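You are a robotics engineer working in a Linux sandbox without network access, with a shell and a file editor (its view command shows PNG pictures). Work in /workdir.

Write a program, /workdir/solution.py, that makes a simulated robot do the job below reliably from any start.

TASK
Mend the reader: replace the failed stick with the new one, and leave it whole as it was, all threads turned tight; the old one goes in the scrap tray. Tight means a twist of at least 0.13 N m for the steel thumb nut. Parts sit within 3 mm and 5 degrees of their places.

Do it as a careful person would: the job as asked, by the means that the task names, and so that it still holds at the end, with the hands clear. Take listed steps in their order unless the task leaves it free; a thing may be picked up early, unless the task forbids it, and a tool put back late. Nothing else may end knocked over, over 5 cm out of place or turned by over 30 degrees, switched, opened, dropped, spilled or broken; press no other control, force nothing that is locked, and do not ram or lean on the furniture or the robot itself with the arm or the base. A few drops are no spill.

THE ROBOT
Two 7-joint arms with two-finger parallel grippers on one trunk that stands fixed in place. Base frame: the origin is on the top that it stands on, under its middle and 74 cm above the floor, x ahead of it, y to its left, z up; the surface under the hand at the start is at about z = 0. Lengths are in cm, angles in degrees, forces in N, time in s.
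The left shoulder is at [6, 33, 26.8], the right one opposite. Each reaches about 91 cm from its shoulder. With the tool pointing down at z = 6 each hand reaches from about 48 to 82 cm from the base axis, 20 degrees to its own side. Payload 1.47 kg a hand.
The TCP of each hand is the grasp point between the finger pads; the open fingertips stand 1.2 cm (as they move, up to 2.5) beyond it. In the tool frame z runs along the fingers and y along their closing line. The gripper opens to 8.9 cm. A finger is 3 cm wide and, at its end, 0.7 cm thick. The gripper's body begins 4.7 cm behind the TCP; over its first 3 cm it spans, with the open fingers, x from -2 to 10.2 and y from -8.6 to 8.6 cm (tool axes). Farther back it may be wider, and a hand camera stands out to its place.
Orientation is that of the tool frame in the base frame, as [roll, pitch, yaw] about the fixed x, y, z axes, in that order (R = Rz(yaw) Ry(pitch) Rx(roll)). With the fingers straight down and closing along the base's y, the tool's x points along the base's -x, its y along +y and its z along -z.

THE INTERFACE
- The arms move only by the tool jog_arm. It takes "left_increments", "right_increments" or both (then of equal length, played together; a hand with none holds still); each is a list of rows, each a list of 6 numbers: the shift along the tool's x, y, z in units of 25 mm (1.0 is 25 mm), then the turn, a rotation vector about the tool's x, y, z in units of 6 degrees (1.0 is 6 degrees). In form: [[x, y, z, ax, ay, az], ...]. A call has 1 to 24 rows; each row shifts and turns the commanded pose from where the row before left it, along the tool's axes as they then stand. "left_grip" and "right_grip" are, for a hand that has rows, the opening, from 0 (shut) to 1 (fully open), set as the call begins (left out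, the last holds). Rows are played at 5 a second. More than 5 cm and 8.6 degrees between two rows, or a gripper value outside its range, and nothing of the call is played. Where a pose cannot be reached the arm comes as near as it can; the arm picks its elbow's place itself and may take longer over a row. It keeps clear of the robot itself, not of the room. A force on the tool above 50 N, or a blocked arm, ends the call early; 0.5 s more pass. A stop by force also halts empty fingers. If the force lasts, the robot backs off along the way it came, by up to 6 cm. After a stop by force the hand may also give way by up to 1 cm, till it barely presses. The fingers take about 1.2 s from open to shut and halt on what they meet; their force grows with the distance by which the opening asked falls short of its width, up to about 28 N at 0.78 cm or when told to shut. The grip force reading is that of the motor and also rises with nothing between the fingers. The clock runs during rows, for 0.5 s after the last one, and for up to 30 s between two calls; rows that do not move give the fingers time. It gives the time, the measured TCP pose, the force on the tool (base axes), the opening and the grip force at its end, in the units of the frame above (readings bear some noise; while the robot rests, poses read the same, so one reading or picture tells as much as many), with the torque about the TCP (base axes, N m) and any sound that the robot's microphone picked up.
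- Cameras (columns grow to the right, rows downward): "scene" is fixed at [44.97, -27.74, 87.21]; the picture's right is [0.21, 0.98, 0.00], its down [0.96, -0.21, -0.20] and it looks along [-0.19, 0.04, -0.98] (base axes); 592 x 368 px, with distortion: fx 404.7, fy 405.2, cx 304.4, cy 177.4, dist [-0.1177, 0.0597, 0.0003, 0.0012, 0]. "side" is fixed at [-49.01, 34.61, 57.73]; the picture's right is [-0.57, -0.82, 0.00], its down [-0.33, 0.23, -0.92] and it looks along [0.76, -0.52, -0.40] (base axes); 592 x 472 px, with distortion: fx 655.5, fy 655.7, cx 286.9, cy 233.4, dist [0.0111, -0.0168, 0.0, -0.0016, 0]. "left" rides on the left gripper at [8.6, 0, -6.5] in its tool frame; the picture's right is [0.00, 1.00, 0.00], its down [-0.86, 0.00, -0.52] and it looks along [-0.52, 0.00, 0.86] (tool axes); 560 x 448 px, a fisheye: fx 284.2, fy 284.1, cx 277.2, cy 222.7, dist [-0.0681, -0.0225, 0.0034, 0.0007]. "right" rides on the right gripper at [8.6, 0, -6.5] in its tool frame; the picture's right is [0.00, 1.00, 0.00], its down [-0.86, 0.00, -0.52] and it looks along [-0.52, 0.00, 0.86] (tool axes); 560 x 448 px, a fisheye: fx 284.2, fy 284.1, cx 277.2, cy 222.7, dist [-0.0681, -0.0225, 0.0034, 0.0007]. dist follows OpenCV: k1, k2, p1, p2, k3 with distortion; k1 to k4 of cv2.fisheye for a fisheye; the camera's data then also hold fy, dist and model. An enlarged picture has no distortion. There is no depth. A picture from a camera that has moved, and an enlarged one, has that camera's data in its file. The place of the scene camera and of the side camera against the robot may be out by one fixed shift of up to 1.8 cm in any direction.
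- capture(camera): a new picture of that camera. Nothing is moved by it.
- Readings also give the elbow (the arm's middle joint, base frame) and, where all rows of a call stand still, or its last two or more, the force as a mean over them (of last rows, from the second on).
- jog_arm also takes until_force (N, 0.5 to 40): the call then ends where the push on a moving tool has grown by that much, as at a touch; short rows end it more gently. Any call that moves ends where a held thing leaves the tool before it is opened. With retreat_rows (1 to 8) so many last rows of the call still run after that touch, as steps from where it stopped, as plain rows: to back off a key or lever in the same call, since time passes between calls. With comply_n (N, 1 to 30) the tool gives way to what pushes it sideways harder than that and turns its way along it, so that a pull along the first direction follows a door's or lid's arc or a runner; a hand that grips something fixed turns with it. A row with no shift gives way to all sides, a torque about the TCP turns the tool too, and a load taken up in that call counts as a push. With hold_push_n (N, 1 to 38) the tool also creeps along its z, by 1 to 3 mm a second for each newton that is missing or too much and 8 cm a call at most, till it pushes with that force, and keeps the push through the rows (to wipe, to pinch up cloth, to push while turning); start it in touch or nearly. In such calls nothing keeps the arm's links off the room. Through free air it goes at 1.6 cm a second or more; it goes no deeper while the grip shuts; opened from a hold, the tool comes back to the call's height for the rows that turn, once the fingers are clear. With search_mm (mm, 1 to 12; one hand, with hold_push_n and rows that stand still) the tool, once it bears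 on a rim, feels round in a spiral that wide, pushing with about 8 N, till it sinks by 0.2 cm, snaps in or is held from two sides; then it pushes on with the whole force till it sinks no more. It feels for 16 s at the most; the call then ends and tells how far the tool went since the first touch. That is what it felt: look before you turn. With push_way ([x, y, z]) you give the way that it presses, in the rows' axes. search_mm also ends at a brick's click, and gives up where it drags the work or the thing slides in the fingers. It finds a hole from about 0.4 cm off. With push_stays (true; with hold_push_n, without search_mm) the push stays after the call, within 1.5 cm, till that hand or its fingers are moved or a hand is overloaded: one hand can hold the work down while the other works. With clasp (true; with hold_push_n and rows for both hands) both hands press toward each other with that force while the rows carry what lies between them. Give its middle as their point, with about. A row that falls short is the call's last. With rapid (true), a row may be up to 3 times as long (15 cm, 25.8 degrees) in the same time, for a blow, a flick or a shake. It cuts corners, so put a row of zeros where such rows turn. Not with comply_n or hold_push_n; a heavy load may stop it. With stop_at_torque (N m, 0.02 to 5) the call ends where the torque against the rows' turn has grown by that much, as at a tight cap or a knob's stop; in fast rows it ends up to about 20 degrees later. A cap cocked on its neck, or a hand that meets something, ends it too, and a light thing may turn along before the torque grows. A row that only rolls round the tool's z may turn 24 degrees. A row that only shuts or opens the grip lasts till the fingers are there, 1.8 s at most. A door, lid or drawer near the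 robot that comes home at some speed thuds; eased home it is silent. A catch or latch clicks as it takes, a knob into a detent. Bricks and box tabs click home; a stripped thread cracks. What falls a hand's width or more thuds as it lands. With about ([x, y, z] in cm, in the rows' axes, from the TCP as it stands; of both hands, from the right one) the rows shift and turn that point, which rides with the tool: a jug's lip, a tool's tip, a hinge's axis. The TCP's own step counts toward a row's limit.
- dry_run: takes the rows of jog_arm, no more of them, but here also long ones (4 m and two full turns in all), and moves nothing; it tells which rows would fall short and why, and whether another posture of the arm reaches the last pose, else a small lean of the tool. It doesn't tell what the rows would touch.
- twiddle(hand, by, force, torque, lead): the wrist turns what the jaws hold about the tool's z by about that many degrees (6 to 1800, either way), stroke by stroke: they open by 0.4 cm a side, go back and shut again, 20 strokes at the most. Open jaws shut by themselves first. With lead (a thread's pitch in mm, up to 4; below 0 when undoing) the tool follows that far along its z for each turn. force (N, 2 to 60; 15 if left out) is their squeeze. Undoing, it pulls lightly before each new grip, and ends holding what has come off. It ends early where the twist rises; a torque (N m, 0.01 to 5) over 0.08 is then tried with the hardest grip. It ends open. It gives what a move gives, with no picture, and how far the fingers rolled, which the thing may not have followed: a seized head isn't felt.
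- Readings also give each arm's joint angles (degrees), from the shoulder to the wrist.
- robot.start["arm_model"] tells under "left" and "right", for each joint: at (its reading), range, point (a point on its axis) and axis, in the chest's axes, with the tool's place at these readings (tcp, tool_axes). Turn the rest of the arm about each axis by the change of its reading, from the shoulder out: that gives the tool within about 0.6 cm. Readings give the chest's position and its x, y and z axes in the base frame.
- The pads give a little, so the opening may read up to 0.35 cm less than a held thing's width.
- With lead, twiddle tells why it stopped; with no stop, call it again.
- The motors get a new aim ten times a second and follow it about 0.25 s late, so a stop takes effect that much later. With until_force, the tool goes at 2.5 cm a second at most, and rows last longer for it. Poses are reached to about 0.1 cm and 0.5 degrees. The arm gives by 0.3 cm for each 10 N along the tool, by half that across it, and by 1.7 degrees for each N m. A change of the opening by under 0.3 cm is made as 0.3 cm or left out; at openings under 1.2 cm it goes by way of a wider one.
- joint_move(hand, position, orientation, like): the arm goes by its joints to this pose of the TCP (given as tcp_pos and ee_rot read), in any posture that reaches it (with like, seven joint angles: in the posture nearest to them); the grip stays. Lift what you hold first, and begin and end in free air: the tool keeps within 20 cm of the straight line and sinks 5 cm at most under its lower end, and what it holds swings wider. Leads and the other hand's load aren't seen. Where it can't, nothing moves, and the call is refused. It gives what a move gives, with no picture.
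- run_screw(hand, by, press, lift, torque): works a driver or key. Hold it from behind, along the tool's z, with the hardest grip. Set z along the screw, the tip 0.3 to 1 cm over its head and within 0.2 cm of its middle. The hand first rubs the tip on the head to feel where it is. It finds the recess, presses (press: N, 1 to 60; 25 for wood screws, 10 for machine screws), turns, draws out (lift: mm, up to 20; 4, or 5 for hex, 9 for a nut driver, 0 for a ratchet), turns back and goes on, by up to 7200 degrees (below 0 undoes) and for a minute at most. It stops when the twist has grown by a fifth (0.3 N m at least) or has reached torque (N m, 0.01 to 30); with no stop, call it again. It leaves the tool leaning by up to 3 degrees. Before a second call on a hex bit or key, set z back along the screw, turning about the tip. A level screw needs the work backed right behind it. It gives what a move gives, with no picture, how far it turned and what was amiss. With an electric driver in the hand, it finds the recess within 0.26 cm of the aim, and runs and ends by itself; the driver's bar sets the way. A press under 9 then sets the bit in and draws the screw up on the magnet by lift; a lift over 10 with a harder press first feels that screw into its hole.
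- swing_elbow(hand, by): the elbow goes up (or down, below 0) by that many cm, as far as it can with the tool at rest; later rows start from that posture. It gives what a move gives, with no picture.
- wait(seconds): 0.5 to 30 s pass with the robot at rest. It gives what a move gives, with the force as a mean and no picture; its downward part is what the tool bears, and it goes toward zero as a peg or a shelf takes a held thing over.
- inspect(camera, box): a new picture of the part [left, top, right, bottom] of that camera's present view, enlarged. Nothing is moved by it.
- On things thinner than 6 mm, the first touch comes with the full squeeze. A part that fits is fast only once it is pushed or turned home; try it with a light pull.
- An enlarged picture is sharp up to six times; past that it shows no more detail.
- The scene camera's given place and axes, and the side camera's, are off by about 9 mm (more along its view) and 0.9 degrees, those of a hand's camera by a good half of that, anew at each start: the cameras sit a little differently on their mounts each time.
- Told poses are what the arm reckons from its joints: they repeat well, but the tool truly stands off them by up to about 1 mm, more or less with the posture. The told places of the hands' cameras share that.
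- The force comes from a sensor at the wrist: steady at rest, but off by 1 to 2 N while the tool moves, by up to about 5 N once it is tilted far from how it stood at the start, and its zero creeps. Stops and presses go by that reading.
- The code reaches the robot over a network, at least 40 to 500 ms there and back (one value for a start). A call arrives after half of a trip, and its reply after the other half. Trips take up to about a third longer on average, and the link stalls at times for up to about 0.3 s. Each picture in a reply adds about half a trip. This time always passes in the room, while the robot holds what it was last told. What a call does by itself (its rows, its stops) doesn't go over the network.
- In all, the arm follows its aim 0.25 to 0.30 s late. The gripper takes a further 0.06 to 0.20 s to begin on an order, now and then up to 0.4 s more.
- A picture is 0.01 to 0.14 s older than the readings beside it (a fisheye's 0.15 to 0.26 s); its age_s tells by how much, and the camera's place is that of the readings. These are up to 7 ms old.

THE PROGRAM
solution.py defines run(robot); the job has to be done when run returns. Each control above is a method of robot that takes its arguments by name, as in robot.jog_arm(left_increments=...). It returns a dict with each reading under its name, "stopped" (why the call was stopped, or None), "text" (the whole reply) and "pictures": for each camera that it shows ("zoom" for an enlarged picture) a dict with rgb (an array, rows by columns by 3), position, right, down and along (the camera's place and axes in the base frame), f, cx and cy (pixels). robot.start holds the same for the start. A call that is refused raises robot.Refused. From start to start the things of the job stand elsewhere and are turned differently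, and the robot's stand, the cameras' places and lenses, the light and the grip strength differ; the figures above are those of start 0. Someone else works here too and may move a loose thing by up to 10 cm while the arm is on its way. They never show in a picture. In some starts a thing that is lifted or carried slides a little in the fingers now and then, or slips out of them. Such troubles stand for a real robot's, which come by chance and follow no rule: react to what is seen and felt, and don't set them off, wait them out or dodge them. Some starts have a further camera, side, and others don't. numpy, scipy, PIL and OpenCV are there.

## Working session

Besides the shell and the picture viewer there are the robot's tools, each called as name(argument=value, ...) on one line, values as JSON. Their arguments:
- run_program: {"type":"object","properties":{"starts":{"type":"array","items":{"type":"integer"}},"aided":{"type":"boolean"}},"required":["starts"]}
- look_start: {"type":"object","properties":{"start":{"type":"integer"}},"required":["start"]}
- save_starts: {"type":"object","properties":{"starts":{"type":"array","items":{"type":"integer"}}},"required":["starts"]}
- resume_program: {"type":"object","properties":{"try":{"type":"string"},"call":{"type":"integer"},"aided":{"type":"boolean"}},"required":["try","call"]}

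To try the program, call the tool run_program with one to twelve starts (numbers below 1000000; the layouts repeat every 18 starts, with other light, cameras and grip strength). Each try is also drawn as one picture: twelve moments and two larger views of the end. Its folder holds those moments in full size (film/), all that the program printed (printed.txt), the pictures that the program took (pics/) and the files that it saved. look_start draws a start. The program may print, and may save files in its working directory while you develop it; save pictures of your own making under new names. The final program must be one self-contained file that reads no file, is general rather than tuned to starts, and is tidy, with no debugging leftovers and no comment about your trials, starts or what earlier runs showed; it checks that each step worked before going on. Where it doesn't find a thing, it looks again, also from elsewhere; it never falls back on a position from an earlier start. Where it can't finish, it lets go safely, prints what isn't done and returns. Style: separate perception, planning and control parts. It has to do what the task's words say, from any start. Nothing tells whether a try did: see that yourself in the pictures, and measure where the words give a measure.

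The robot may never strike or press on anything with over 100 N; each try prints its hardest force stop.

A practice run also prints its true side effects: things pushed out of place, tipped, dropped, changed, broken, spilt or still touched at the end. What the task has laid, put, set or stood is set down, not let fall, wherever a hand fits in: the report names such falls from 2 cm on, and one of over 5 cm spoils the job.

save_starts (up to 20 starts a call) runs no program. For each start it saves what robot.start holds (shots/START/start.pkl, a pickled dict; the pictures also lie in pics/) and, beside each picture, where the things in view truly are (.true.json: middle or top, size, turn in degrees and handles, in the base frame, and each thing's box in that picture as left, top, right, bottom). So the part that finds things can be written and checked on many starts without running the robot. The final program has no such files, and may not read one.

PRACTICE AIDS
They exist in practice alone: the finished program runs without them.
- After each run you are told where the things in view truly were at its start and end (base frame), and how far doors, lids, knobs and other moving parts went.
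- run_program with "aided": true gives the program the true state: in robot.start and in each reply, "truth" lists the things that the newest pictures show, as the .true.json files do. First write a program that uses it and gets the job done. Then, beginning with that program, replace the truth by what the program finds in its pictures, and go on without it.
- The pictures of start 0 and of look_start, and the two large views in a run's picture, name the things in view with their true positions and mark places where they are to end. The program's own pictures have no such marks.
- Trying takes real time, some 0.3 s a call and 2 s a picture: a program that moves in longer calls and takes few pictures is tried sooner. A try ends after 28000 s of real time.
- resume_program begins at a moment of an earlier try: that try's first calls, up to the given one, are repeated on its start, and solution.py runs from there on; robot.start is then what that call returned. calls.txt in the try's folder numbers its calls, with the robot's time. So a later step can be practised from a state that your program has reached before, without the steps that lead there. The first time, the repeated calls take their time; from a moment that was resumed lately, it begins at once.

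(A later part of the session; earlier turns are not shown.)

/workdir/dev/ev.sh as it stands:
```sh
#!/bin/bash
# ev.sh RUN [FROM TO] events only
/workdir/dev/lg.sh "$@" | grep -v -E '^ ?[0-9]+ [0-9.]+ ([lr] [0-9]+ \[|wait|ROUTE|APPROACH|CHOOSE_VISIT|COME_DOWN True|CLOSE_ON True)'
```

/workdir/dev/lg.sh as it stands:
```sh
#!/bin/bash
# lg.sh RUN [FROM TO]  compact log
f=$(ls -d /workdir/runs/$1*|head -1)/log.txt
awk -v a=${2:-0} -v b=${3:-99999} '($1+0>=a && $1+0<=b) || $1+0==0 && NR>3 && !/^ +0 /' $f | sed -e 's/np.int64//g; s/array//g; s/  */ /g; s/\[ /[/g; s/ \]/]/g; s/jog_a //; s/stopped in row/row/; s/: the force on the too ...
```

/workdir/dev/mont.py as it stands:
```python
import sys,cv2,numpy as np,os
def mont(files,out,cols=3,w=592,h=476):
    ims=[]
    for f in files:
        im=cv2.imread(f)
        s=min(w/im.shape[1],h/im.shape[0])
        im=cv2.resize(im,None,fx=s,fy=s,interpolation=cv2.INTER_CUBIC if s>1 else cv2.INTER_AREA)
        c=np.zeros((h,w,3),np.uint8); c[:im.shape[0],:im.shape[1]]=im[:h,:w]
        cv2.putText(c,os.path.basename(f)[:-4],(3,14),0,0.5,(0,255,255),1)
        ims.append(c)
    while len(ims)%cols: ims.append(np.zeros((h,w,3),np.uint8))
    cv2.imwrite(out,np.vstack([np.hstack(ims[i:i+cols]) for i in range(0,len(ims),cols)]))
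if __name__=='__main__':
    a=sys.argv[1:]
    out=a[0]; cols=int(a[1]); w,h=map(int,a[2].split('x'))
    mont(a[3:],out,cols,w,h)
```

```bash
cd /workdir && dev/ev.sh 029 486 665 | grep -v TIGHTEN | cut -c1-200; dev/ev.sh 029 752 800 | cut -c1-200
```

```text
 486 857.0 ===== 11 lay the new stick in
 489 860.6 RATE new stick left 1.00 [20.88 -22.89 0] yaw -98.8 moved [0.14 0 0 0 0 179.93] ERR [0.02 -0.01 0] yaw 0.2 tilt 90
 492 864.3 RATE new stick left 0.95 [20.89 -22.86 0] yaw -98.8 moved [-0.03 0 0 0 0 0.02] ERR [0.03 0.02 0] yaw 0.2 tilt 90
 498 877.8 RATE reader left 0.99 [32.87 -3.14 -0.01] yaw -117.2 moved [-0.07 0.08 -0.01 -0.06 0 0.03] ERR [0.07 -0.04 -0.06] yaw -0.2 tilt 0
 499 877.8 REFIT new stick on left True rating 1.00 moved [0.03 0.03 -0.02 -0.03 -0.8 -0.05] ERR [0.04 0.01 -0.11] yaw -0.2 tilt 90
 501 882.6 THREAD_ON True
 502 883.8 SLIDE_ON True
 505 887.0 RATE reader left 0.79 [32.87 -3.14 -0.01] yaw -117.5 moved [0 0 -0.01 -0.39 0.02 -0.28] ERR [0.08 -0.05 -0.06] yaw -0.5 tilt 0
 506 887.0 REFIT new stick on reader True rating 0.84 moved [-0.17 0.01 0.02 0.01 0.04 0.22] ERR [0.1 0.06 -0.09] yaw -0.3 tilt 89
 506 887.0 PRINT CONFIRM new stick True [-0.17 0.01 0.02 0.01 0.04 0.22]
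 506 887.0 ===== 12 push the new stick home
 506 887.0 CHOOSE_PAIR ('right', 49, 3)
 508 897.1 joint l 1 [0 0 0 0 0 0] -> [-22.63, 49.44, 33.96] [179.9, 0.0, 149.9] F [-0.3, -0.1, 0.1] T [0.01, -0.05, 0.0] w 3.19 q [-145 -29 -4 126 -2 83 2] 
 510 909.8 joint r 1 [0 0 0 0 0 0] -> [30.97, -11.52, 34.03] [179.9, 0.1, -117.6] F [-0.6, -0.1, -0.1] T [-0.01, -0.1, -0.02] w 0.0 q [122 4 -86 98 -176 -82 -27] 
 512 913.4 RATE reader right 0.95 [32.87 -3.1 0.06] yaw -117.2 moved [-0.04 -0.02 0.06 -0.09 0.09 0.36] ERR [0.07 -0.01 0.01] yaw -0.2 tilt 0
 514 920.4 joint l 1 [0 0 0 0 0 0] -> [33.06, -2.87, 33.99] [-179.8, -0.2, 63.0] F [-0.4, 0.1, 0.2] T [-0.02, -0.07, 0.0] w 3.19 q [49 -6 4 105 0 81 116] 
 516 923.9 RATE reader left 0.69 [32.83 -3.13 -0.01] yaw -117.3 moved [0.04 -0.03 -0.01 -0.01 0.14 -0.15] ERR [0.03 -0.03 -0.06] yaw -0.3 tilt 0
 525 936.3 RATE reader left 0.76 [32.82 -3.16 -0.04] yaw -117.3 moved [0.03 0.01 -0.04 -0.16 0.11 0] ERR [0.03 -0.07 -0.09] yaw -0.3 tilt 0
 536 952.0 PRINT SLIDE True snap [2.1 6.2 3.5]
 543 972.5 joint r 1 [0 0 0 0 0 0] -> [-22.59, -49.47, 33.99] [179.9, -0.2, -150.0] F [-0.4, 0.0, -0.1] T [-0.02, -0.08, -0.02] w 0.0 q [-146 -29 -3 126 -2 83 2] 
 544 972.5 RATE reader left 0.47 [32.86 -3.13 0] yaw -117.3 moved [-0.05 0.01 0 0.01 0.1 -0.01] ERR [0.05 -0.03 -0.05] yaw -0.3 tilt 0
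 546 972.5 RATE reader left 0.45 [32.86 -3.12 0] yaw -117.3 moved [-0.32 0.11 0.04 0.01 0.16 -1.3] ERR [0.05 -0.03 -0.05] yaw -0.3 tilt 0
 547 972.5 RATE reader left 0.29 [23.66 6.43 -0.14] yaw 63.2 moved [0.08 0.09 -0.1 -0.03 0.12 -176.77] ERR [-9.14 9.53 -0.19] yaw 0.2 tilt 0
 548 972.5 RATE reader left 0.26 [22.9 4.82 -0.03] yaw -116.6 moved [0.15 -0.12 0.02 0 0.01 179.44] ERR [-9.9 7.92 -0.08] yaw 0.4 tilt 0
 551 975.5 RATE reader left 0.27 [32.84 -3.15 0.01] yaw 62.7 moved [-0.28 0.1 0.05 0 -0.11 178.73] ERR [0.03 -0.05 -0.04] yaw -0.3 tilt 0
 552 975.5 RATE reader left 0.25 [22.74 4.99 -0.06] yaw -116.8 moved [0.23 0.1 -0.01 0 0.01 179.24] ERR [-10.06 8.09 -0.11] yaw 0.2 tilt 0
 553 975.5 RATE reader left 0.25 [23.31 6.19 -0.14] yaw 63.1 moved [0.46 -0.1 -0.09 -0.09 0 -176.89] ERR [-9.49 9.29 -0.19] yaw 0.1 tilt 0
 556 978.1 RATE reader left 0.36 [32.86 -3.15 0.05] yaw 62.7 moved [-0.3 0.12 0.09 -0.06 -0.09 178.74] ERR [0.06 -0.04 0] yaw -0.3 tilt 0
 557 978.1 RATE reader left 0.23 [22.72 5.05 -0.04] yaw -116.7 moved [0.15 0.41 0.01 0.01 0 179.25] ERR [-10.08 8.15 -0.09] yaw 0.3 tilt 0
 558 978.1 RATE reader left 0.02 [22.64 6.55 -0.06] yaw 61.7 moved [0.42 -0.89 -0.01 0.02 0 177.74] ERR [-10.16 9.65 -0.11] yaw -1.3 tilt 0
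 560 987.3 joint l 1 [0 0 0 0 0 0] -> [-22.6, 49.49, 33.99] [180.0, 0.1, 150.0] F [-0.1, -0.4, 0.0] T [0.05, -0.03, 0.0] w 3.19 q [-142 -29 -6 126 -3 84 3] 
 562 987.3 RATE reader None 0.00 [54.88 -27.39 0] yaw -90.5 moved [0.17 -0.53 0 0 0 -2.46] ERR [22.08 -24.29 -0.05] yaw 26.5 tilt 0
 563 987.3 RATE reader None 0.00 [40.84 24.54 0] yaw -96.3 moved [-0.72 -0.23 0 0 0 -0.3] ERR [8.04 27.64 -0.05] yaw 20.7 tilt 0
 564 987.3 RATE reader None 0.00 [39.49 26.18 0] yaw -90.2 moved [0 -0.61 0 0 0 -2.2] ERR [6.69 29.28 -0.05] yaw 26.8 tilt 0
 568 999.0 RATE reader left 0.07 [43.87 50.31 0.06] yaw -90.1 moved [-0.26 0.45 0.06 0.06 0.02 -178.08] ERR [11.07 53.41 0.01] yaw 26.9 tilt 0
 569 999.0 RATE reader left 0.05 [43.88 53.87 0.04] yaw 89.9 moved [0.27 -0.45 0.04 0.04 0 177.94] ERR [11.08 56.97 -0.01] yaw 26.9 tilt 0
 570 999.0 RATE reader left 0.11 [41.11 50.85 -0.08] yaw 89.9 moved [0.29 -0.09 -0.08 0 0.07 -2.09] ERR [8.31 53.95 -0.13] yaw 26.9 tilt 0
 572 1007.1 joint l 1 [0 0 0 0 0 0] -> [36.08, 22.02, 34.01] [-179.9, 0.1, 79.8] F [0.1, -0.5, 0.4] T [0.04, 0.01, 0.0] w 3.19 q [19 -31 1 127 0 84 99] 
 575 1009.2 RATE reader left 0.86 [32.84 -3.15 0.05] yaw -117.3 moved [-0.29 0.14 0.05 0.06 0.01 -1.26] ERR [0.03 -0.05 0] yaw -0.3 tilt 0
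 576 1009.2 REFIT new stick on reader True rating 0.95 moved [0.43 0.05 -0.1 -0.06 0.09 -0.01] ERR [-0.03 -0.18 -0.06] yaw -0.3 tilt 90
 577 1009.2 RATE reader left 0.94 [32.83 -3.18 0] yaw -117.3 moved [0.03 0.01 0 0.18 -0.01 0] ERR [0.02 -0.08 -0.05] yaw -0.3 tilt 0
 577 1009.2 PRINT STICK [0.14 0.05 -0.1 -0.06 0.09 -0.01]
 577 1009.2 ===== 13 push the plug in
 580 1016.9 RATE first nut left 0.74 [45.99 10.02 0] yaw 62.8 moved [-0.01 0.01 0 0 0 0] ERR [-0.01 0.02 -0.05] yaw 88.8 tilt 0
 586 1029.4 RATE reader left 0.91 [32.83 -3.11 -0.01] yaw -117.3 moved [-0.06 -0.03 -0.01 -0.01 0.02 -0.01] ERR [0.03 -0.01 -0.06] yaw -0.3 tilt 0
 587 1029.4 REFIT plug on left True rating 0.84 moved [0.21 -0.01 -0.17 0.01 -2.07 0] ERR [-0.07 -0.16 -0.12] yaw -30.4 tilt 1
 593 1041.5 THREAD_ON True
 599 1048.7 PRINT PLUG True snap [-5.4 1.9 12.6] -0.1676409135783512
 603 1052.6 RATE reader left 0.94 [32.92 -3.09 -0.01] yaw -117.6 moved [-0.06 0.07 -0.01 0.02 0.05 -0.31] ERR [0.02 0.01 -0.06] yaw -0.6 tilt 0
 604 1052.6 REFIT plug on reader True rating 0.84 moved [0.03 0 0 0.02 -0.01 0] ERR [0.05 0.01 0.03] yaw -30.6 tilt 0
 604 1052.6 PRINT CONFIRM plug True [0.03 0 0 0.02 -0.01 0]
 604 1052.6 ===== 14 put the heat sink on
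 607 1057.9 RATE heat sink left 0.94 [44.4 -8.24 0] yaw 77.7 moved [0.04 0.06 0 0 0 -0.14] ERR [0 -0.04 -0.05] yaw -0.3 tilt 0
 613 1068.4 RATE reader left 0.82 [32.93 -3.07 -0.04] yaw -117.4 moved [-0.02 0 -0.04 0.04 0.02 0.15] ERR [0.03 0.03 -0.09] yaw -0.4 tilt 0
 614 1068.4 REFIT heat sink on left True rating 0.87 moved [0 0.01 -0.05 0 -0.31 0.12] ERR [0.04 -0.03 -0.06] yaw -0.4 tilt 0
 616 1073.6 THREAD_ON True
 617 1076.6 SLIDE_ON True
 620 1079.3 RATE reader left 0.90 [32.91 -3.06 -0.01] yaw -117.5 moved [0 -0.02 -0.01 -0.19 0.07 -0.12] ERR [0.02 0.03 -0.06] yaw -0.5 tilt 0
 621 1079.3 REFIT heat sink on reader True rating 0.89 moved [0.01 0 0.01 0 0 -0.05] ERR [0.02 0.04 -0.04] yaw -0.6 tilt 0
 621 1079.3 PRINT CONFIRM heat sink True [0.01 0 0.01 0 0 -0.05]
 621 1079.3 ===== 15 put the hood on
 624 1083.5 RATE hood left 0.91 [23.37 5.25 0] yaw 63.1 moved [-0.02 0.01 0 0 0 -0.05] ERR [-0.03 -0.05 0] yaw 0.1 tilt 0
 630 1095.9 RATE reader left 0.91 [32.98 -3.08 -0.01] yaw -117.3 moved [-0.01 0.07 -0.01 -0.04 -0.06 0.25] ERR [0.08 0.02 -0.06] yaw -0.3 tilt 0
 631 1095.9 REFIT hood on left True rating 0.90 moved [-0.03 0.02 0 -0.04 0.29 0.14] ERR [0.04 0.03 0] yaw -0.3 tilt 0
 633 1101.1 THREAD_ON True
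 634 1103.5 SLIDE_ON True
 637 1106.3 RATE reader left 0.82 [32.94 -3.11 0.01] yaw -117.6 moved [0.05 -0.02 0.01 -0.66 -0.12 -0.34] ERR [0.06 -0.02 -0.04] yaw -0.6 tilt 0
 638 1106.3 REFIT hood on reader True rating 0.81 moved [0.03 0 -0.01 -0.06 -0.06 0.01] ERR [0 0 0] yaw -0.6 tilt 0
 638 1106.3 PRINT CONFIRM hood True [0.03 0 -0.01 -0.06 -0.06 0.01]
 638 1106.3 ===== 16 put the first nut on
 641 1111.6 RATE first nut left 1.00 [45.94 9.98 0] yaw 62.8 moved [-0.05 0.02 0 0 0 0] ERR [0.04 -0.02 -0.05] yaw 88.8 tilt 0
 647 1125.3 RATE reader left 0.53 [32.99 -3.11 -0.02] yaw -117.9 moved [-0.03 0.04 -0.02 -0.22 -0.07 -0.28] ERR [0.1 -0.01 -0.07] yaw -0.9 tilt 0
 648 1125.3 REFIT first nut on left True rating 0.95 moved [-0.03 0.01 -0.04 -0.03 -0.89 0] ERR [-0.06 -0.05 -0.08] yaw 88.7 tilt 0
 650 1129.9 THREAD_ON True
 651 1130.9 SLIDE_ON True
 654 1133.5 RATE reader left 0.75 [32.97 -3.11 0] yaw -117.7 moved [0 -0.02 0 -0.33 -0.07 0.24] ERR [0.08 -0.01 -0.05] yaw -0.7 tilt 0
 655 1133.5 REFIT first nut on reader True rating 0.97 moved [-0.02 0.03 0 0.01 -0.03 0] ERR [0.04 -0.01 0.05] yaw 89.3 tilt 0
 655 1133.5 PRINT CONFIRM first nut True [-0.02 0.03 0 0.01 -0.03 0]
 655 1133.5 ===== 17 tighten the first nut
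 658 1136.6 RATE reader left 0.76 [33. -3.11 -0.02] yaw -117.7 moved [-0.01 0.02 -0.02 -0.3 -0.05 0.01] ERR [0.11 -0.01 -0.07] yaw -0.7 tilt 0
 File "solution.py", line 2220, in run
 step()
 ~~~~^^
 File "solution.py", line 2346, in go
 step(); _floor_png(self)
 ~~~~^^
 File "solution.py", line 1931, in <lambda>
 ("put the second nut on", lambda: self.fit_nut(second)),
 ~~~~~~~~~~~~^^^^^^^^
 File "solution.py", line 2023, in fit_nut
 self.transfer(nut, lambda: [place], functools.partial(self.slide_on, depth=STUD_TOP - place.offset[2, 3]),
 ~~~~~~~~~~~~~^^^^^^^^^^^^^^^^^^^^^^^^^^^^^^^^^^^^^^^^^^^^^^^^^^^^^^^^^^^^^^^^^^^^^^^^^^^^^^^^^^^^^^^^^^^^^
 self.SWING)
 ^^^^^^^^^^^
 File "solution.py", line 1858, in transfer
 place = self.carry_to(arm, choices, swing)
 File "solution.py", line 1804, in carry_to
 raise Failure(f"the place for the {name} does not stay where it is seen")
<run_path>.Failure: the place for the second nut does not stay where it is seen

 752 1334.3 PRINT AT REST [-0.03 0.05 0.03] [-0.02 -0.08 0.02 0.06 -0.02 44.82]
 754 1336.7 ===== 18 put the second nut on
 757 1340.9 RATE second nut left 0.99 [42.89 -23.2 0] yaw 62.9 moved [0.06 0.02 0 0 0 0] ERR [-0.01 0 -0.05] yaw 89.9 tilt 0
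 763 1354.2 RATE reader left 0.35 [32.93 -3.09 0.01] yaw -117.6 moved [0.01 -0.06 0.01 0 -0.01 0.11] ERR [0.03 0.01 -0.04] yaw -0.6 tilt 0
 765 1354.2 RATE reader left 0.10 [39.37 7.71 -0.01] yaw 52.7 moved [-0.3 -0.23 0.01 0 0 4.65] ERR [6.47 10.81 -0.06] yaw -10.3 tilt 0
 766 1354.2 RATE reader left 0.15 [37.59 5.66 -0.02] yaw 59.1 moved [-0.36 -0.6 0 0.01 0.01 3.14] ERR [4.69 8.76 -0.07] yaw -3.9 tilt 0
 767 1354.2 RATE reader left 0.06 [43.7 9.77 -0.05] yaw 179.9 moved [-0.41 0.09 -0.03 0.01 0 3.86] ERR [10.8 12.87 -0.1] yaw -63.1 tilt 0
 770 1357.0 RATE reader left 0.45 [32.94 -3.09 0.03] yaw 62.4 moved [-0.14 0.11 0.05 0.46 0.04 -1.55] ERR [0.05 0 -0.02] yaw -0.6 tilt 0
 771 1357.0 RATE reader left 0.12 [35.12 1.1 0.07] yaw 62.5 moved [0.16 0.16 0.09 0.27 -0.02 -1.47] ERR [2.23 4.2 0.02] yaw -0.5 tilt 0
 772 1357.0 RATE reader left 0.14 [36.45 3.63 0.1] yaw 62.5 moved [0.06 -0.03 0.12 0.13 0.06 -1.52] ERR [3.55 6.73 0.05] yaw -0.5 tilt 0
 775 1359.5 RATE reader left 0.50 [32.96 -3.11 -0.02] yaw 62.4 moved [-0.15 0.08 -0.01 0.44 0.05 -1.58] ERR [0.07 -0.01 -0.07] yaw -0.6 tilt 0
 777 1364.2 RATE reader left 0.35 [32.88 -3.09 -0.01] yaw -117.6 moved [0.02 -0.07 -0.01 0 0 0] ERR [-0.02 0.01 -0.06] yaw -0.6 tilt 0
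 779 1364.2 RATE reader left 0.14 [37.49 5.74 -0.03] yaw 63.5 moved [-0.32 0.92 -0.01 0.03 -0.01 -4.5] ERR [4.59 8.83 -0.08] yaw 0.5 tilt 0
 780 1364.2 RATE reader left 0.04 [43.41 9.76 -0.01] yaw 179.9 moved [-0.16 0.12 0.01 0.02 0.01 3.9] ERR [10.51 12.86 -0.06] yaw -63.1 tilt 0
 781 1364.2 RATE reader left 0.10 [39.45 7.59 -0.06] yaw 50.2 moved [0.15 -0.42 -0.04 0 0 6.15] ERR [6.55 10.69 -0.11] yaw -12.8 tilt 0
 784 1367.0 RATE reader left 0.38 [32.94 -3.1 -0.06] yaw 62.5 moved [-0.14 0.06 -0.03 0.47 0.07 -1.48] ERR [0.06 -0.01 -0.11] yaw -0.5 tilt 0
 785 1367.0 RATE reader left 0.08 [34.85 0.55 -0.01] yaw 62.6 moved [-0.45 0.13 0.02 0.28 0.01 -1.43] ERR [1.96 3.64 -0.06] yaw -0.4 tilt 0
 786 1367.0 RATE reader left 0.14 [36.46 3.67 0.06] yaw 62.6 moved [0.12 -0.06 0.08 0.09 0.04 -1.43] ERR [3.57 6.77 0.01] yaw -0.4 tilt 0
 789 1369.4 RATE reader left 0.51 [32.95 -3.13 0.02] yaw 62.5 moved [-0.15 0.05 0.04 0.49 0.07 -1.54] ERR [0.07 -0.03 -0.03] yaw -0.5 tilt 0
 791 1374.2 RATE reader left 0.36 [32.9 -3.1 0.01] yaw -117.6 moved [0 -0.05 0.01 0.01 -0.01 -0.03] ERR [0 0 -0.04] yaw -0.6 tilt 0
 793 1374.2 RATE reader left 0.15 [37.42 5.65 -0.02] yaw 63.1 moved [-0.42 -0.49 -0.04 0.02 0.03 7.11] ERR [4.52 8.75 -0.07] yaw 0.1 tilt 0
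 794 1374.2 RATE reader left 0.10 [39.21 7.8 0] yaw 53.8 moved [-0.29 -0.08 -0.01 0 0 5.83] ERR [6.31 10.9 -0.05] yaw -9.2 tilt 0
 795 1374.2 RATE reader left 0.04 [43.59 9.76 0] yaw 179.9 moved [-0.35 0.09 -0.02 0.03 0 3.87] ERR [10.69 12.86 -0.05] yaw -63.1 tilt 0
 798 1377.0 RATE reader left 0.38 [32.93 -3.11 0.01] yaw 62.5 moved [-0.13 0.07 -0.01 0.46 0.07 -1.5] ERR [0.04 -0.02 -0.04] yaw -0.5 tilt 0
 799 1377.0 RATE reader left 0.11 [34.93 0.74 0.08] yaw 62.6 moved [-0.22 0.14 0.06 0.31 -0.01 -1.43] ERR [2.04 3.83 0.03] yaw -0.4 tilt 0
 800 1377.0 RATE reader left 0.14 [36.44 3.65 0.12] yaw 62.5 moved [0.02 0.63 0.1 0.11 0.06 6.49] ERR [3.54 6.75 0.07] yaw -0.5 tilt 0
 File "solution.py", line 2220, in run
 step()
 ~~~~^^
 File "solution.py", line 2346, in go
 step(); _floor_png(self)
 ~~~~^^
 File "solution.py", line 1931, in <lambda>
 ("put the second nut on", lambda: self.fit_nut(second)),
 ~~~~~~~~~~~~^^^^^^^^
 File "solution.py", line 2023, in fit_nut
 self.transfer(nut, lambda: [place], functools.partial(self.slide_on, depth=STUD_TOP - place.offset[2, 3]),
 ~~~~~~~~~~~~~^^^^^^^^^^^^^^^^^^^^^^^^^^^^^^^^^^^^^^^^^^^^^^^^^^^^^^^^^^^^^^^^^^^^^^^^^^^^^^^^^^^^^^^^^^^^^
 self.SWING)
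 ^^^^^^^^^^^
 File "solution.py", line 1858, in transfer
 place = self.carry_to(arm, choices, swing)
 File "solution.py", line 1804, in carry_to
 raise Failure(f"the place for the {name} does not stay where it is seen")
<run_path>.Failure: the place for the second nut does not stay where it is seen
```

View /workdir/runs/029_start19/film.png

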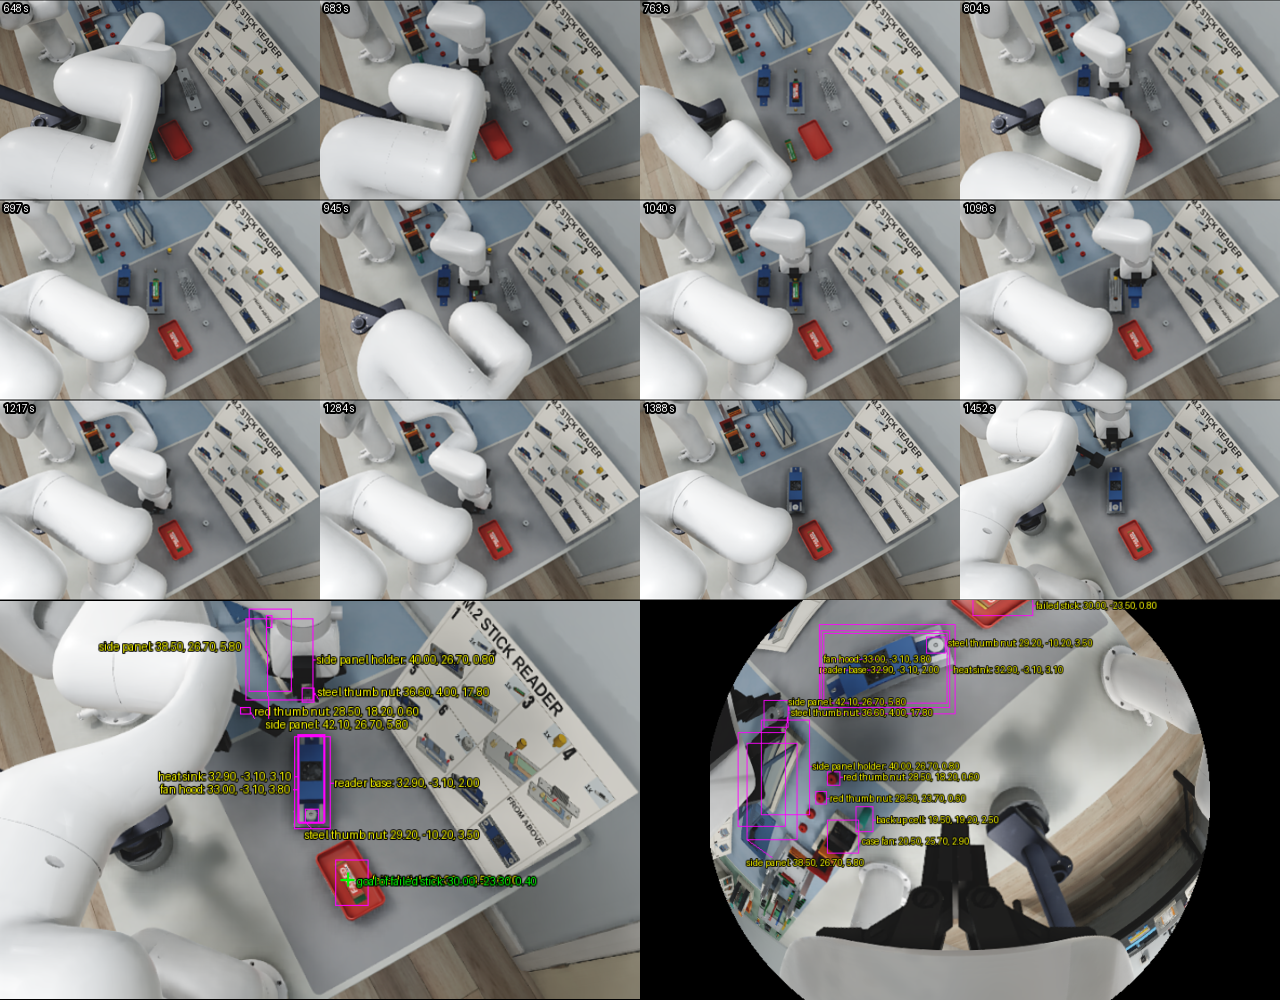

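```bash
cd /workdir && python3 dev/mont.py dev/m.png 3 560x448 runs/029_start19/o_{0544,0551,0556,0763,0647,0770}.jpg; dev/lg.sh 029 506 545 | cut -c1-200; dev/lg.sh 029 586 603 | cut -c1-200
```

```text
 506 887.0 REFIT new stick on reader True rating 0.84 moved [-0.17 0.01 0.02 0.01 0.04 0.22] ERR [0.1 0.06 -0.09] yaw -0.3 tilt 89
 506 887.0 PRINT CONFIRM new stick True [-0.17 0.01 0.02 0.01 0.04 0.22]
 506 887.0 ===== 12 push the new stick home
 506 887.0 CHOOSE_PAIR ('right', 49, 3)
 506 887.0 ROUTE ('left', ([-22.57, 49.5 , 34.]), 'top 34.0 cost 25.3')
 506 887.0 APPROACH (([-150., -29., -0., 126., -0., 83., 0]), '0.0')
 506 887.0 ROUTE ('left', ([32.9 , -3.02, 34.]), 'top 34.0 cost 0.6')
 507 892.0 l 14 [-0.2 -0.02 -25.61 -0.1 0.8 0] -> [32.89, -3.18, 34.02] [179.9, 0.1, -117.2] F [-0.6, -0.4, -0.1] T [0.05, -0.09, -0.01] w 3.19 q [-34 34 109 102 -31 90 -38] 
 508 897.1 joint l 1 [0 0 0 0 0 0] -> [-22.63, 49.44, 33.96] [179.9, 0.0, 149.9] F [-0.3, -0.1, 0.1] T [0.01, -0.05, 0.0] w 3.19 q [-145 -29 -4 126 -2 83 2] 
 508 897.1 ROUTE ('left', ([-22.57, 49.5 , 34.]), 'top 34.0 cost 0.0')
 509 898.4 r 1 [0 0 0 0 0 0] grip=0.0 -> [-22.54, -49.56, 33.99] [179.9, -0.1, -149.9] F [-0.8, -0.1, -0.3] T [0.01, -0.12, -0.02] w 0.0 
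 509 898.4 ROUTE ('right', ([29.84, -13.85, 8.87]), 'top 34.0 cost 24.1')
 509 898.4 APPROACH (([47., 1., -7., 98., -175., -82., -22.]), '2.0')
 509 898.4 ROUTE ('right', ([-22.54, -49.56, 34.]), 'top 34.0 cost 0.0')
 510 909.8 joint r 1 [0 0 0 0 0 0] -> [30.97, -11.52, 34.03] [179.9, 0.1, -117.6] F [-0.6, -0.1, -0.1] T [-0.01, -0.1, -0.02] w 0.0 q [122 4 -86 98 -176 -82 -27] 
 510 909.8 ROUTE ('right', ([29.84, -13.85, 8.87]), 'top 34.0 cost 18.3')
 511 913.4 r 14 [7.9 -0.15 23.75 -0.38 -27.99 -0.1] -> [29.83, -13.88, 8.85] [179.6, 27.8, -117.9] F [-1.0, -0.2, -0.4] T [0.04, -0.15, -0.07] w 0.0 q [148 10 -141 164 -103 -30 -126] 
 512 913.4 RATE reader right 0.95 [32.87 -3.1 0.06] yaw -117.2 moved [-0.04 -0.02 0.06 -0.09 0.09 0.36] ERR [0.07 -0.01 0.01] yaw -0.2 tilt 0
 513 914.4 l 1 [0 0 0 0 0 0] grip=3.2 -> [-22.61, 49.49, 33.96] [-180.0, 0.0, 149.8] F [-0.3, -0.1, 0.3] T [0.01, -0.06, 0.0] w 3.19 
 513 914.4 ROUTE ('left', ([33.01, -2.88, 9.66]), 'top 34.0 cost 13.1')
 513 914.4 APPROACH (([53., -6., -0., 105., -0., 81., 116.]), '1.8')
 513 914.4 ROUTE ('left', ([-22.61, 49.49, 34.]), 'top 34.0 cost 0.0')
 514 920.4 joint l 1 [0 0 0 0 0 0] -> [33.06, -2.87, 33.99] [-179.8, -0.2, 63.0] F [-0.4, 0.1, 0.2] T [-0.02, -0.07, 0.0] w 3.19 q [49 -6 4 105 0 81 116] 
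 514 920.4 ROUTE ('left', ([33.01, -2.88, 9.66]), 'top 34.0 cost 1.8')
 515 923.9 l 14 [-0.09 0.06 24.34 0.02 0.08 -0.02] -> [32.98, -2.93, 9.68] [-179.7, -0.2, 63.0] F [-0.3, -0.1, 0.2] T [0.01, -0.05, 0.0] w 3.19 q [48 8 6 131 -1 41 117] 
 516 923.9 RATE reader left 0.69 [32.83 -3.13 -0.01] yaw -117.3 moved [0.04 -0.03 -0.01 -0.01 0.14 -0.15] ERR [0.03 -0.03 -0.06] yaw -0.3 tilt 0
 517 927.1 r 11 [-0.42 0 4.84 0.06 -0.14 -0.5] force=6 -> [31.01, -11.56, 4.81] [180.0, 28.1, -117.2] F [-0.8, 0.0, -0.4] T [0.02, -0.11, -0.06] w 0.0 q [150 -3 -137 170 -62 -22 -167] 
 518 929.3 r 9 [0.51 0 0.98 -0.03 0 0] force=4 -> [31.05, -11.56, 4.08] [180.0, 28.1, -117.2] F [-1.0, -0.6, 0.6] T [0.02, -0.16, -0.08] w 0.0 STOP row 8 (right hand) touch
 519 930.5 r 3 [0.14 0 0.24 0 0 0] -> [31.05, -11.56, 4.07] [-179.9, 28.2, -117.1] F [-3.0, -2.1, 10.8] T [-0.03, -0.1, -0.07] w 0.0 
 520 931.7 r 3 [0.18 0.02 0.21 0 0 0] -> [31.05, -11.56, 4.07] [-179.8, 28.1, -117.1] F [-5.0, -3.2, 20.0] T [-0.07, -0.04, -0.1] w 0.0 
 521 932.9 r 3 [0.17 0.06 0.05 0 0 0] -> [31.05, -11.57, 4.07] [180.0, 28.2, -117.2] F [-2.1, 0.4, 19.4] T [0.04, -0.1, -0.14] w 0.0 
 522 933.9 r 3 [0.07 0.03 0.12 0 0 0] -> [31.05, -11.57, 4.07] [180.0, 28.2, -117.2] F [-2.1, 0.4, 19.4] T [0.02, -0.1, -0.12] w 0.0 
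 523 935.1 r 3 [0.07 0.03 0.12 0 0 0] -> [31.05, -11.57, 4.06] [180.0, 28.2, -117.1] F [-3.6, -0.6, 24.6] T [0.02, -0.09, -0.12] w 0.0 
 524 936.3 r 3 [0.04 0.06 -0.02 0 0 0] -> [31.05, -11.56, 4.06] [-179.8, 28.2, -117.1] F [-2.0, -1.6, 23.8] T [-0.04, -0.09, -0.07] w 0.0 
 525 936.3 RATE reader left 0.76 [32.82 -3.16 -0.04] yaw -117.3 moved [0.03 0.01 -0.04 -0.16 0.11 0] ERR [0.03 -0.07 -0.09] yaw -0.3 tilt 0
 526 938.9 l 8 [-0.06 0 3.21 0 0 0.13] force=6 -> [32.99, -2.96, 6.51] [-179.7, -0.2, 63.0] F [-0.2, -0.5, 0.5] T [0.07, -0.05, 0.0] w 3.19 
 527 941.0 l 8 [0 -0.01 2.42 -0.05 -0.01 0.03] force=5 -> [32.96, -2.95, 4.06] [-179.7, -0.2, 63.0] F [-0.4, -0.7, 0.1] T [0.1, -0.07, 0.0] w 3.19 
 527 941.0 COME_DOWN True
 528 942.4 l 1 [0 0 0 0 0 0] grip=1.2 -> [32.96, -2.95, 4.08] [-179.7, -0.2, 63.0] F [-0.4, -0.3, 0.3] T [0.05, -0.06, 0.01] w 2.2 
 528 942.4 CLOSE_ON True
 529 943.6 l 3 [0 -0.01 0.11 0 0 0] -> [32.97, -2.97, 4.07] [-179.7, -0.2, 63.0] F [-0.5, -0.7, 2.4] T [0.14, -0.11, 0.0] w 2.2 
 530 944.8 l 3 [-0.14 0 0 0 0 0] -> [32.93, -3.05, 4.06] [-179.8, 0.0, 63.0] F [0.0, 0.4, 2.8] T [0.01, -0.04, 0.0] w 2.2 
 531 946.0 l 3 [-0.14 0 0 0 0 0] -> [32.82, -3.21, 4.06] [-179.8, 0.0, 63.0] F [0.5, 0.2, 2.6] T [-0.02, -0.04, 0.01] w 2.2 
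 532 947.2 l 3 [-0.14 0 0 0 0 0] -> [32.77, -3.28, 4.06] [-179.8, 0.0, 63.0] F [0.3, 0.9, 2.7] T [-0.07, -0.05, 0.01] w 2.2 
 533 948.4 l 3 [-0.14 0 0 0 0 0] -> [32.73, -3.43, 4.07] [-179.8, -0.1, 63.0] F [0.1, 1.3, 3.3] T [-0.05, -0.09, 0.0] w 2.2 
 534 949.6 l 3 [-0.14 0 0 0 0 0] -> [32.71, -3.45, 4.07] [-179.7, -0.2, 63.1] F [0.9, 3.9, 4.2] T [-0.03, -0.06, 0.0] w 2.2 
 535 950.8 l 3 [-0.14 0 0 0 0 0] -> [32.71, -3.46, 4.08] [-179.7, -0.3, 63.2] F [1.4, 5.2, 4.9] T [0.03, -0.08, -0.01] w 2.2 
 536 952.0 l 3 [-0.14 0 0 0 0 0] -> [32.64, -3.52, 4.04] [-179.6, 0.0, 63.0] F [1.9, 5.7, 4.0] T [-0.09, 0.06, -0.1] w 2.2 HEARD snap 
 536 952.0 PRINT SLIDE True snap [2.1 6.2 3.5]
 537 953.1 l 3 [0.31 -0.01 -0.09 0.17 -0.18 -0.04] -> [32.65, -3.51, 4.03] [-179.6, 0.1, 63.0] F [1.1, -0.5, 0.2] T [-0.02, 0.0, 0.01] w 2.2 
 538 954.3 l 1 [0 0 0 0 0 0] grip=3.2 -> [32.62, -3.52, 4.03] [-179.6, 0.1, 63.0] F [-0.6, -0.3, 0.4] T [0.05, -0.11, 0.0] w 3.19 
 539 955.9 r 5 [-0.65 -0.21 -0.7 0.15 -0.1 -0.09] -> [31.1, -11.57, 4.25] [179.8, 27.9, -117.3] F [-0.9, 0.1, -0.6] T [0.01, -0.15, -0.08] w 0.0 
 540 957.9 l 7 [0 -0.01 -7.99 0 -0.07 0] -> [32.68, -3.53, 12.02] [-179.6, 0.1, 63.0] F [-0.3, -0.3, 0.0] T [0.05, -0.06, -0.01] w 3.19 q [48 6 6 129 0 45 117] 
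 541 959.9 r 7 [-0.13 -0.07 -8.16 -0.31 0.3 0.18] -> [29.43, -14.9, 11.56] [179.5, 27.7, -117.5] F [-0.8, 0.3, -0.6] T [-0.02, -0.13, -0.08] w 0.0 q [143 18 -139 161 -112 -39 -116] 
 541 959.9 ROUTE ('right', ([-22.57, -49.5 , 34.]), 'top 34.0 cost 26.9')
 541 959.9 APPROACH (([-151., -29., 0., 126., 0., 83., 0]), '0.0')
 541 959.9 ROUTE ('right', ([29.75, -14.65, 34.]), 'top 34.0 cost 8.1')
 542 963.5 r 14 [-6.25 -0.07 -21.33 0.49 27.7 0.12] -> [29.82, -14.63, 33.99] [179.9, 0.1, -117.4] F [-0.7, 0.2, -0.3] T [-0.05, -0.11, -0.02] w 0.0 q [120 34 -116 107 -150 -89 -63] 
 543 972.5 joint r 1 [0 0 0 0 0 0] -> [-22.59, -49.47, 33.99] [179.9, -0.2, -150.0] F [-0.4, 0.0, -0.1] T [-0.02, -0.08, -0.02] w 0.0 q [-146 -29 -3 126 -2 83 2] 
 543 972.5 ROUTE ('right', ([-22.57, -49.5 , 34.]), 'top 34.0 cost 0.0')
 544 972.5 RATE reader left 0.47 [32.86 -3.13 0] yaw -117.3 moved [-0.05 0.01 0 0.01 0.1 -0.01] ERR [0.05 -0.03 -0.05] yaw -0.3 tilt 0
 File "solution.py", line 2220, in run
 step()
 ~~~~^^
 File "solution.py", line 2346, in go
 step(); _floor_png(self)
 ~~~~^^
 File "solution.py", line 1931, in <lambda>
 ("put the second nut on", lambda: self.fit_nut(second)),
 ~~~~~~~~~~~~^^^^^^^^
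 File "solution.py", line 2023, in fit_nut
 self.transfer(nut, lambda: [place], functools.partial(self.slide_on, depth=STUD_TOP - place.offset[2, 3]),
 ~~~~~~~~~~~~~^^^^^^^^^^^^^^^^^^^^^^^^^^^^^^^^^^^^^^^^^^^^^^^^^^^^^^^^^^^^^^^^^^^^^^^^^^^^^^^^^^^^^^^^^^^^^
 self.SWING)
 ^^^^^^^^^^^
 File "solution.py", line 1858, in transfer
 place = self.carry_to(arm, choices, swing)
 File "solution.py", line 1804, in carry_to
 raise Failure(f"the place for the {name} does not stay where it is seen")
<run_path>.Failure: the place for the second nut does not stay where it is seen

 586 1029.4 RATE reader left 0.91 [32.83 -3.11 -0.01] yaw -117.3 moved [-0.06 -0.03 -0.01 -0.01 0.02 -0.01] ERR [0.03 -0.01 -0.06] yaw -0.3 tilt 0
 587 1029.4 REFIT plug on left True rating 0.84 moved [0.21 -0.01 -0.17 0.01 -2.07 0] ERR [-0.07 -0.16 -0.12] yaw -30.4 tilt 1
 588 1031.2 l 4 [0.09 0.01 1.76 0.21 2.04 -0.03] -> [35.07, 1.09, 5.63] [179.8, -1.9, 62.6] F [-0.5, -0.6, 0.3] T [0.09, -0.08, 0.0] w 1.49 
 589 1033.6 l 11 [-0.03 0 0.83 0 0 0] force=4.5 -> [35.01, 1.11, 5.24] [179.8, -1.9, 62.6] F [-0.5, -0.4, 0.8] T [0.08, -0.06, 0.0] w 1.49 STOP row 9 (left hand) touch
 590 1034.8 wait ([-0.5, -0.6, 0.4], [0.09, -0.07, 0.0]) ([-0.1, 0.1, 0.0], [-0.02, -0.03, -0.02]) 
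 591 1039.1 l 19 [-0.01 0 0.2 0 0 0] -> [35.01, 0.95, 5.01] [179.8, -2.0, 62.7] F [-1.3, -3.3, 0.0] T [-0.07, -0.06, 0.0] w 1.49 
 592 1040.1 l 2 [-0.14 0.07 0.03 0 0.1 -0.1] -> [35.01, 0.95, 5.01] [-180.0, -2.0, 62.8] F [-1.6, -2.6, 0.3] T [-0.02, 0.01, 0.0] w 1.49 
 593 1041.5 l 4 [-0.01 0 0.21 0 0 0] force=4.5 -> [35.04, 0.94, 4.87] [179.9, -2.0, 62.8] F [-2.0, -2.5, 1.2] T [-0.02, -0.05, -0.01] w 1.49 
 593 1041.5 THREAD_ON True
 594 1042.7 l 3 [0 0 0.14 0 0 0] -> [35.04, 0.94, 4.72] [179.9, -2.0, 62.8] F [-1.7, -2.4, 1.4] T [-0.05, 0.01, 0.0] w 1.49 
 595 1043.9 l 3 [0 0 0.14 0 0 0] -> [35.05, 0.96, 4.56] [-180.0, -2.0, 62.8] F [-2.3, -2.3, 2.4] T [-0.01, -0.02, 0.0] w 1.49 
 596 1045.1 l 3 [0 0 0.14 0 0 0] -> [35.05, 0.96, 4.54] [-180.0, -2.1, 62.8] F [-2.5, -0.2, 5.8] T [0.04, 0.02, -0.01] w 1.49 
 597 1046.3 l 3 [-0.01 0 0.14 0 0 0] -> [35.05, 0.95, 4.53] [-180.0, -2.1, 62.8] F [-3.6, 1.0, 8.1] T [0.04, 0.01, -0.02] w 1.49 
 598 1047.5 l 3 [-0.01 0 0.14 0 0 0] -> [35.05, 0.95, 4.52] [-179.9, -2.1, 62.8] F [-4.1, 2.1, 10.8] T [0.02, 0.07, -0.02] w 1.49 
 599 1048.7 l 3 [-0.01 0 0.14 0 0 0] -> [35.04, 0.98, 4.43] [-180.0, -2.0, 62.8] F [-5.9, 1.3, 12.9] T [0.05, 0.09, -0.01] w 1.49 HEARD snap 
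 599 1048.7 PRINT PLUG True snap [-5.4 1.9 12.6] -0.1676409135783512
 600 1049.8 l 3 [0.06 0 -0.45 0.17 0 -0.07] -> [35.03, 0.98, 4.43] [179.9, -2.0, 62.8] F [-2.1, -3.3, 0.7] T [-0.01, -0.05, 0.01] w 1.49 
 601 1051.0 l 1 [0 0 0 0 0 0] grip=2.6 -> [35.08, 1.07, 4.41] [179.9, -2.0, 62.8] F [-0.5, -0.1, 0.5] T [0.01, -0.08, 0.0] w 2.57 
 602 1052.6 l 5 [0.16 0 -4.5 0 0 0] -> [35.16, 1.07, 8.91] [179.9, -2.0, 62.8] F [-0.6, -0.3, 0.3] T [0.03, -0.09, 0.0] w 2.57 
 603 1052.6 RATE reader left 0.94 [32.92 -3.09 -0.01] yaw -117.6 moved [-0.06 0.07 -0.01 0.02 0.05 -0.31] ERR [0.02 0.01 -0.06] yaw -0.6 tilt 0
 File "solution.py", line 2220, in run
 step()
 ~~~~^^
 File "solution.py", line 2346, in go
 step(); _floor_png(self)
 ~~~~^^
 File "solution.py", line 1931, in <lambda>
 ("put the second nut on", lambda: self.fit_nut(second)),
 ~~~~~~~~~~~~^^^^^^^^
 File "solution.py", line 2023, in fit_nut
 self.transfer(nut, lambda: [place], functools.partial(self.slide_on, depth=STUD_TOP - place.offset[2, 3]),
 ~~~~~~~~~~~~~^^^^^^^^^^^^^^^^^^^^^^^^^^^^^^^^^^^^^^^^^^^^^^^^^^^^^^^^^^^^^^^^^^^^^^^^^^^^^^^^^^^^^^^^^^^^^
 self.SWING)
 ^^^^^^^^^^^
 File "solution.py", line 1858, in transfer
 place = self.carry_to(arm, choices, swing)
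 File "solution.py", line 1804, in carry_to
 raise Failure(f"the place for the {name} does not stay where it is seen")
<run_path>.Failure: the place for the second nut does not stay where it is seen
```

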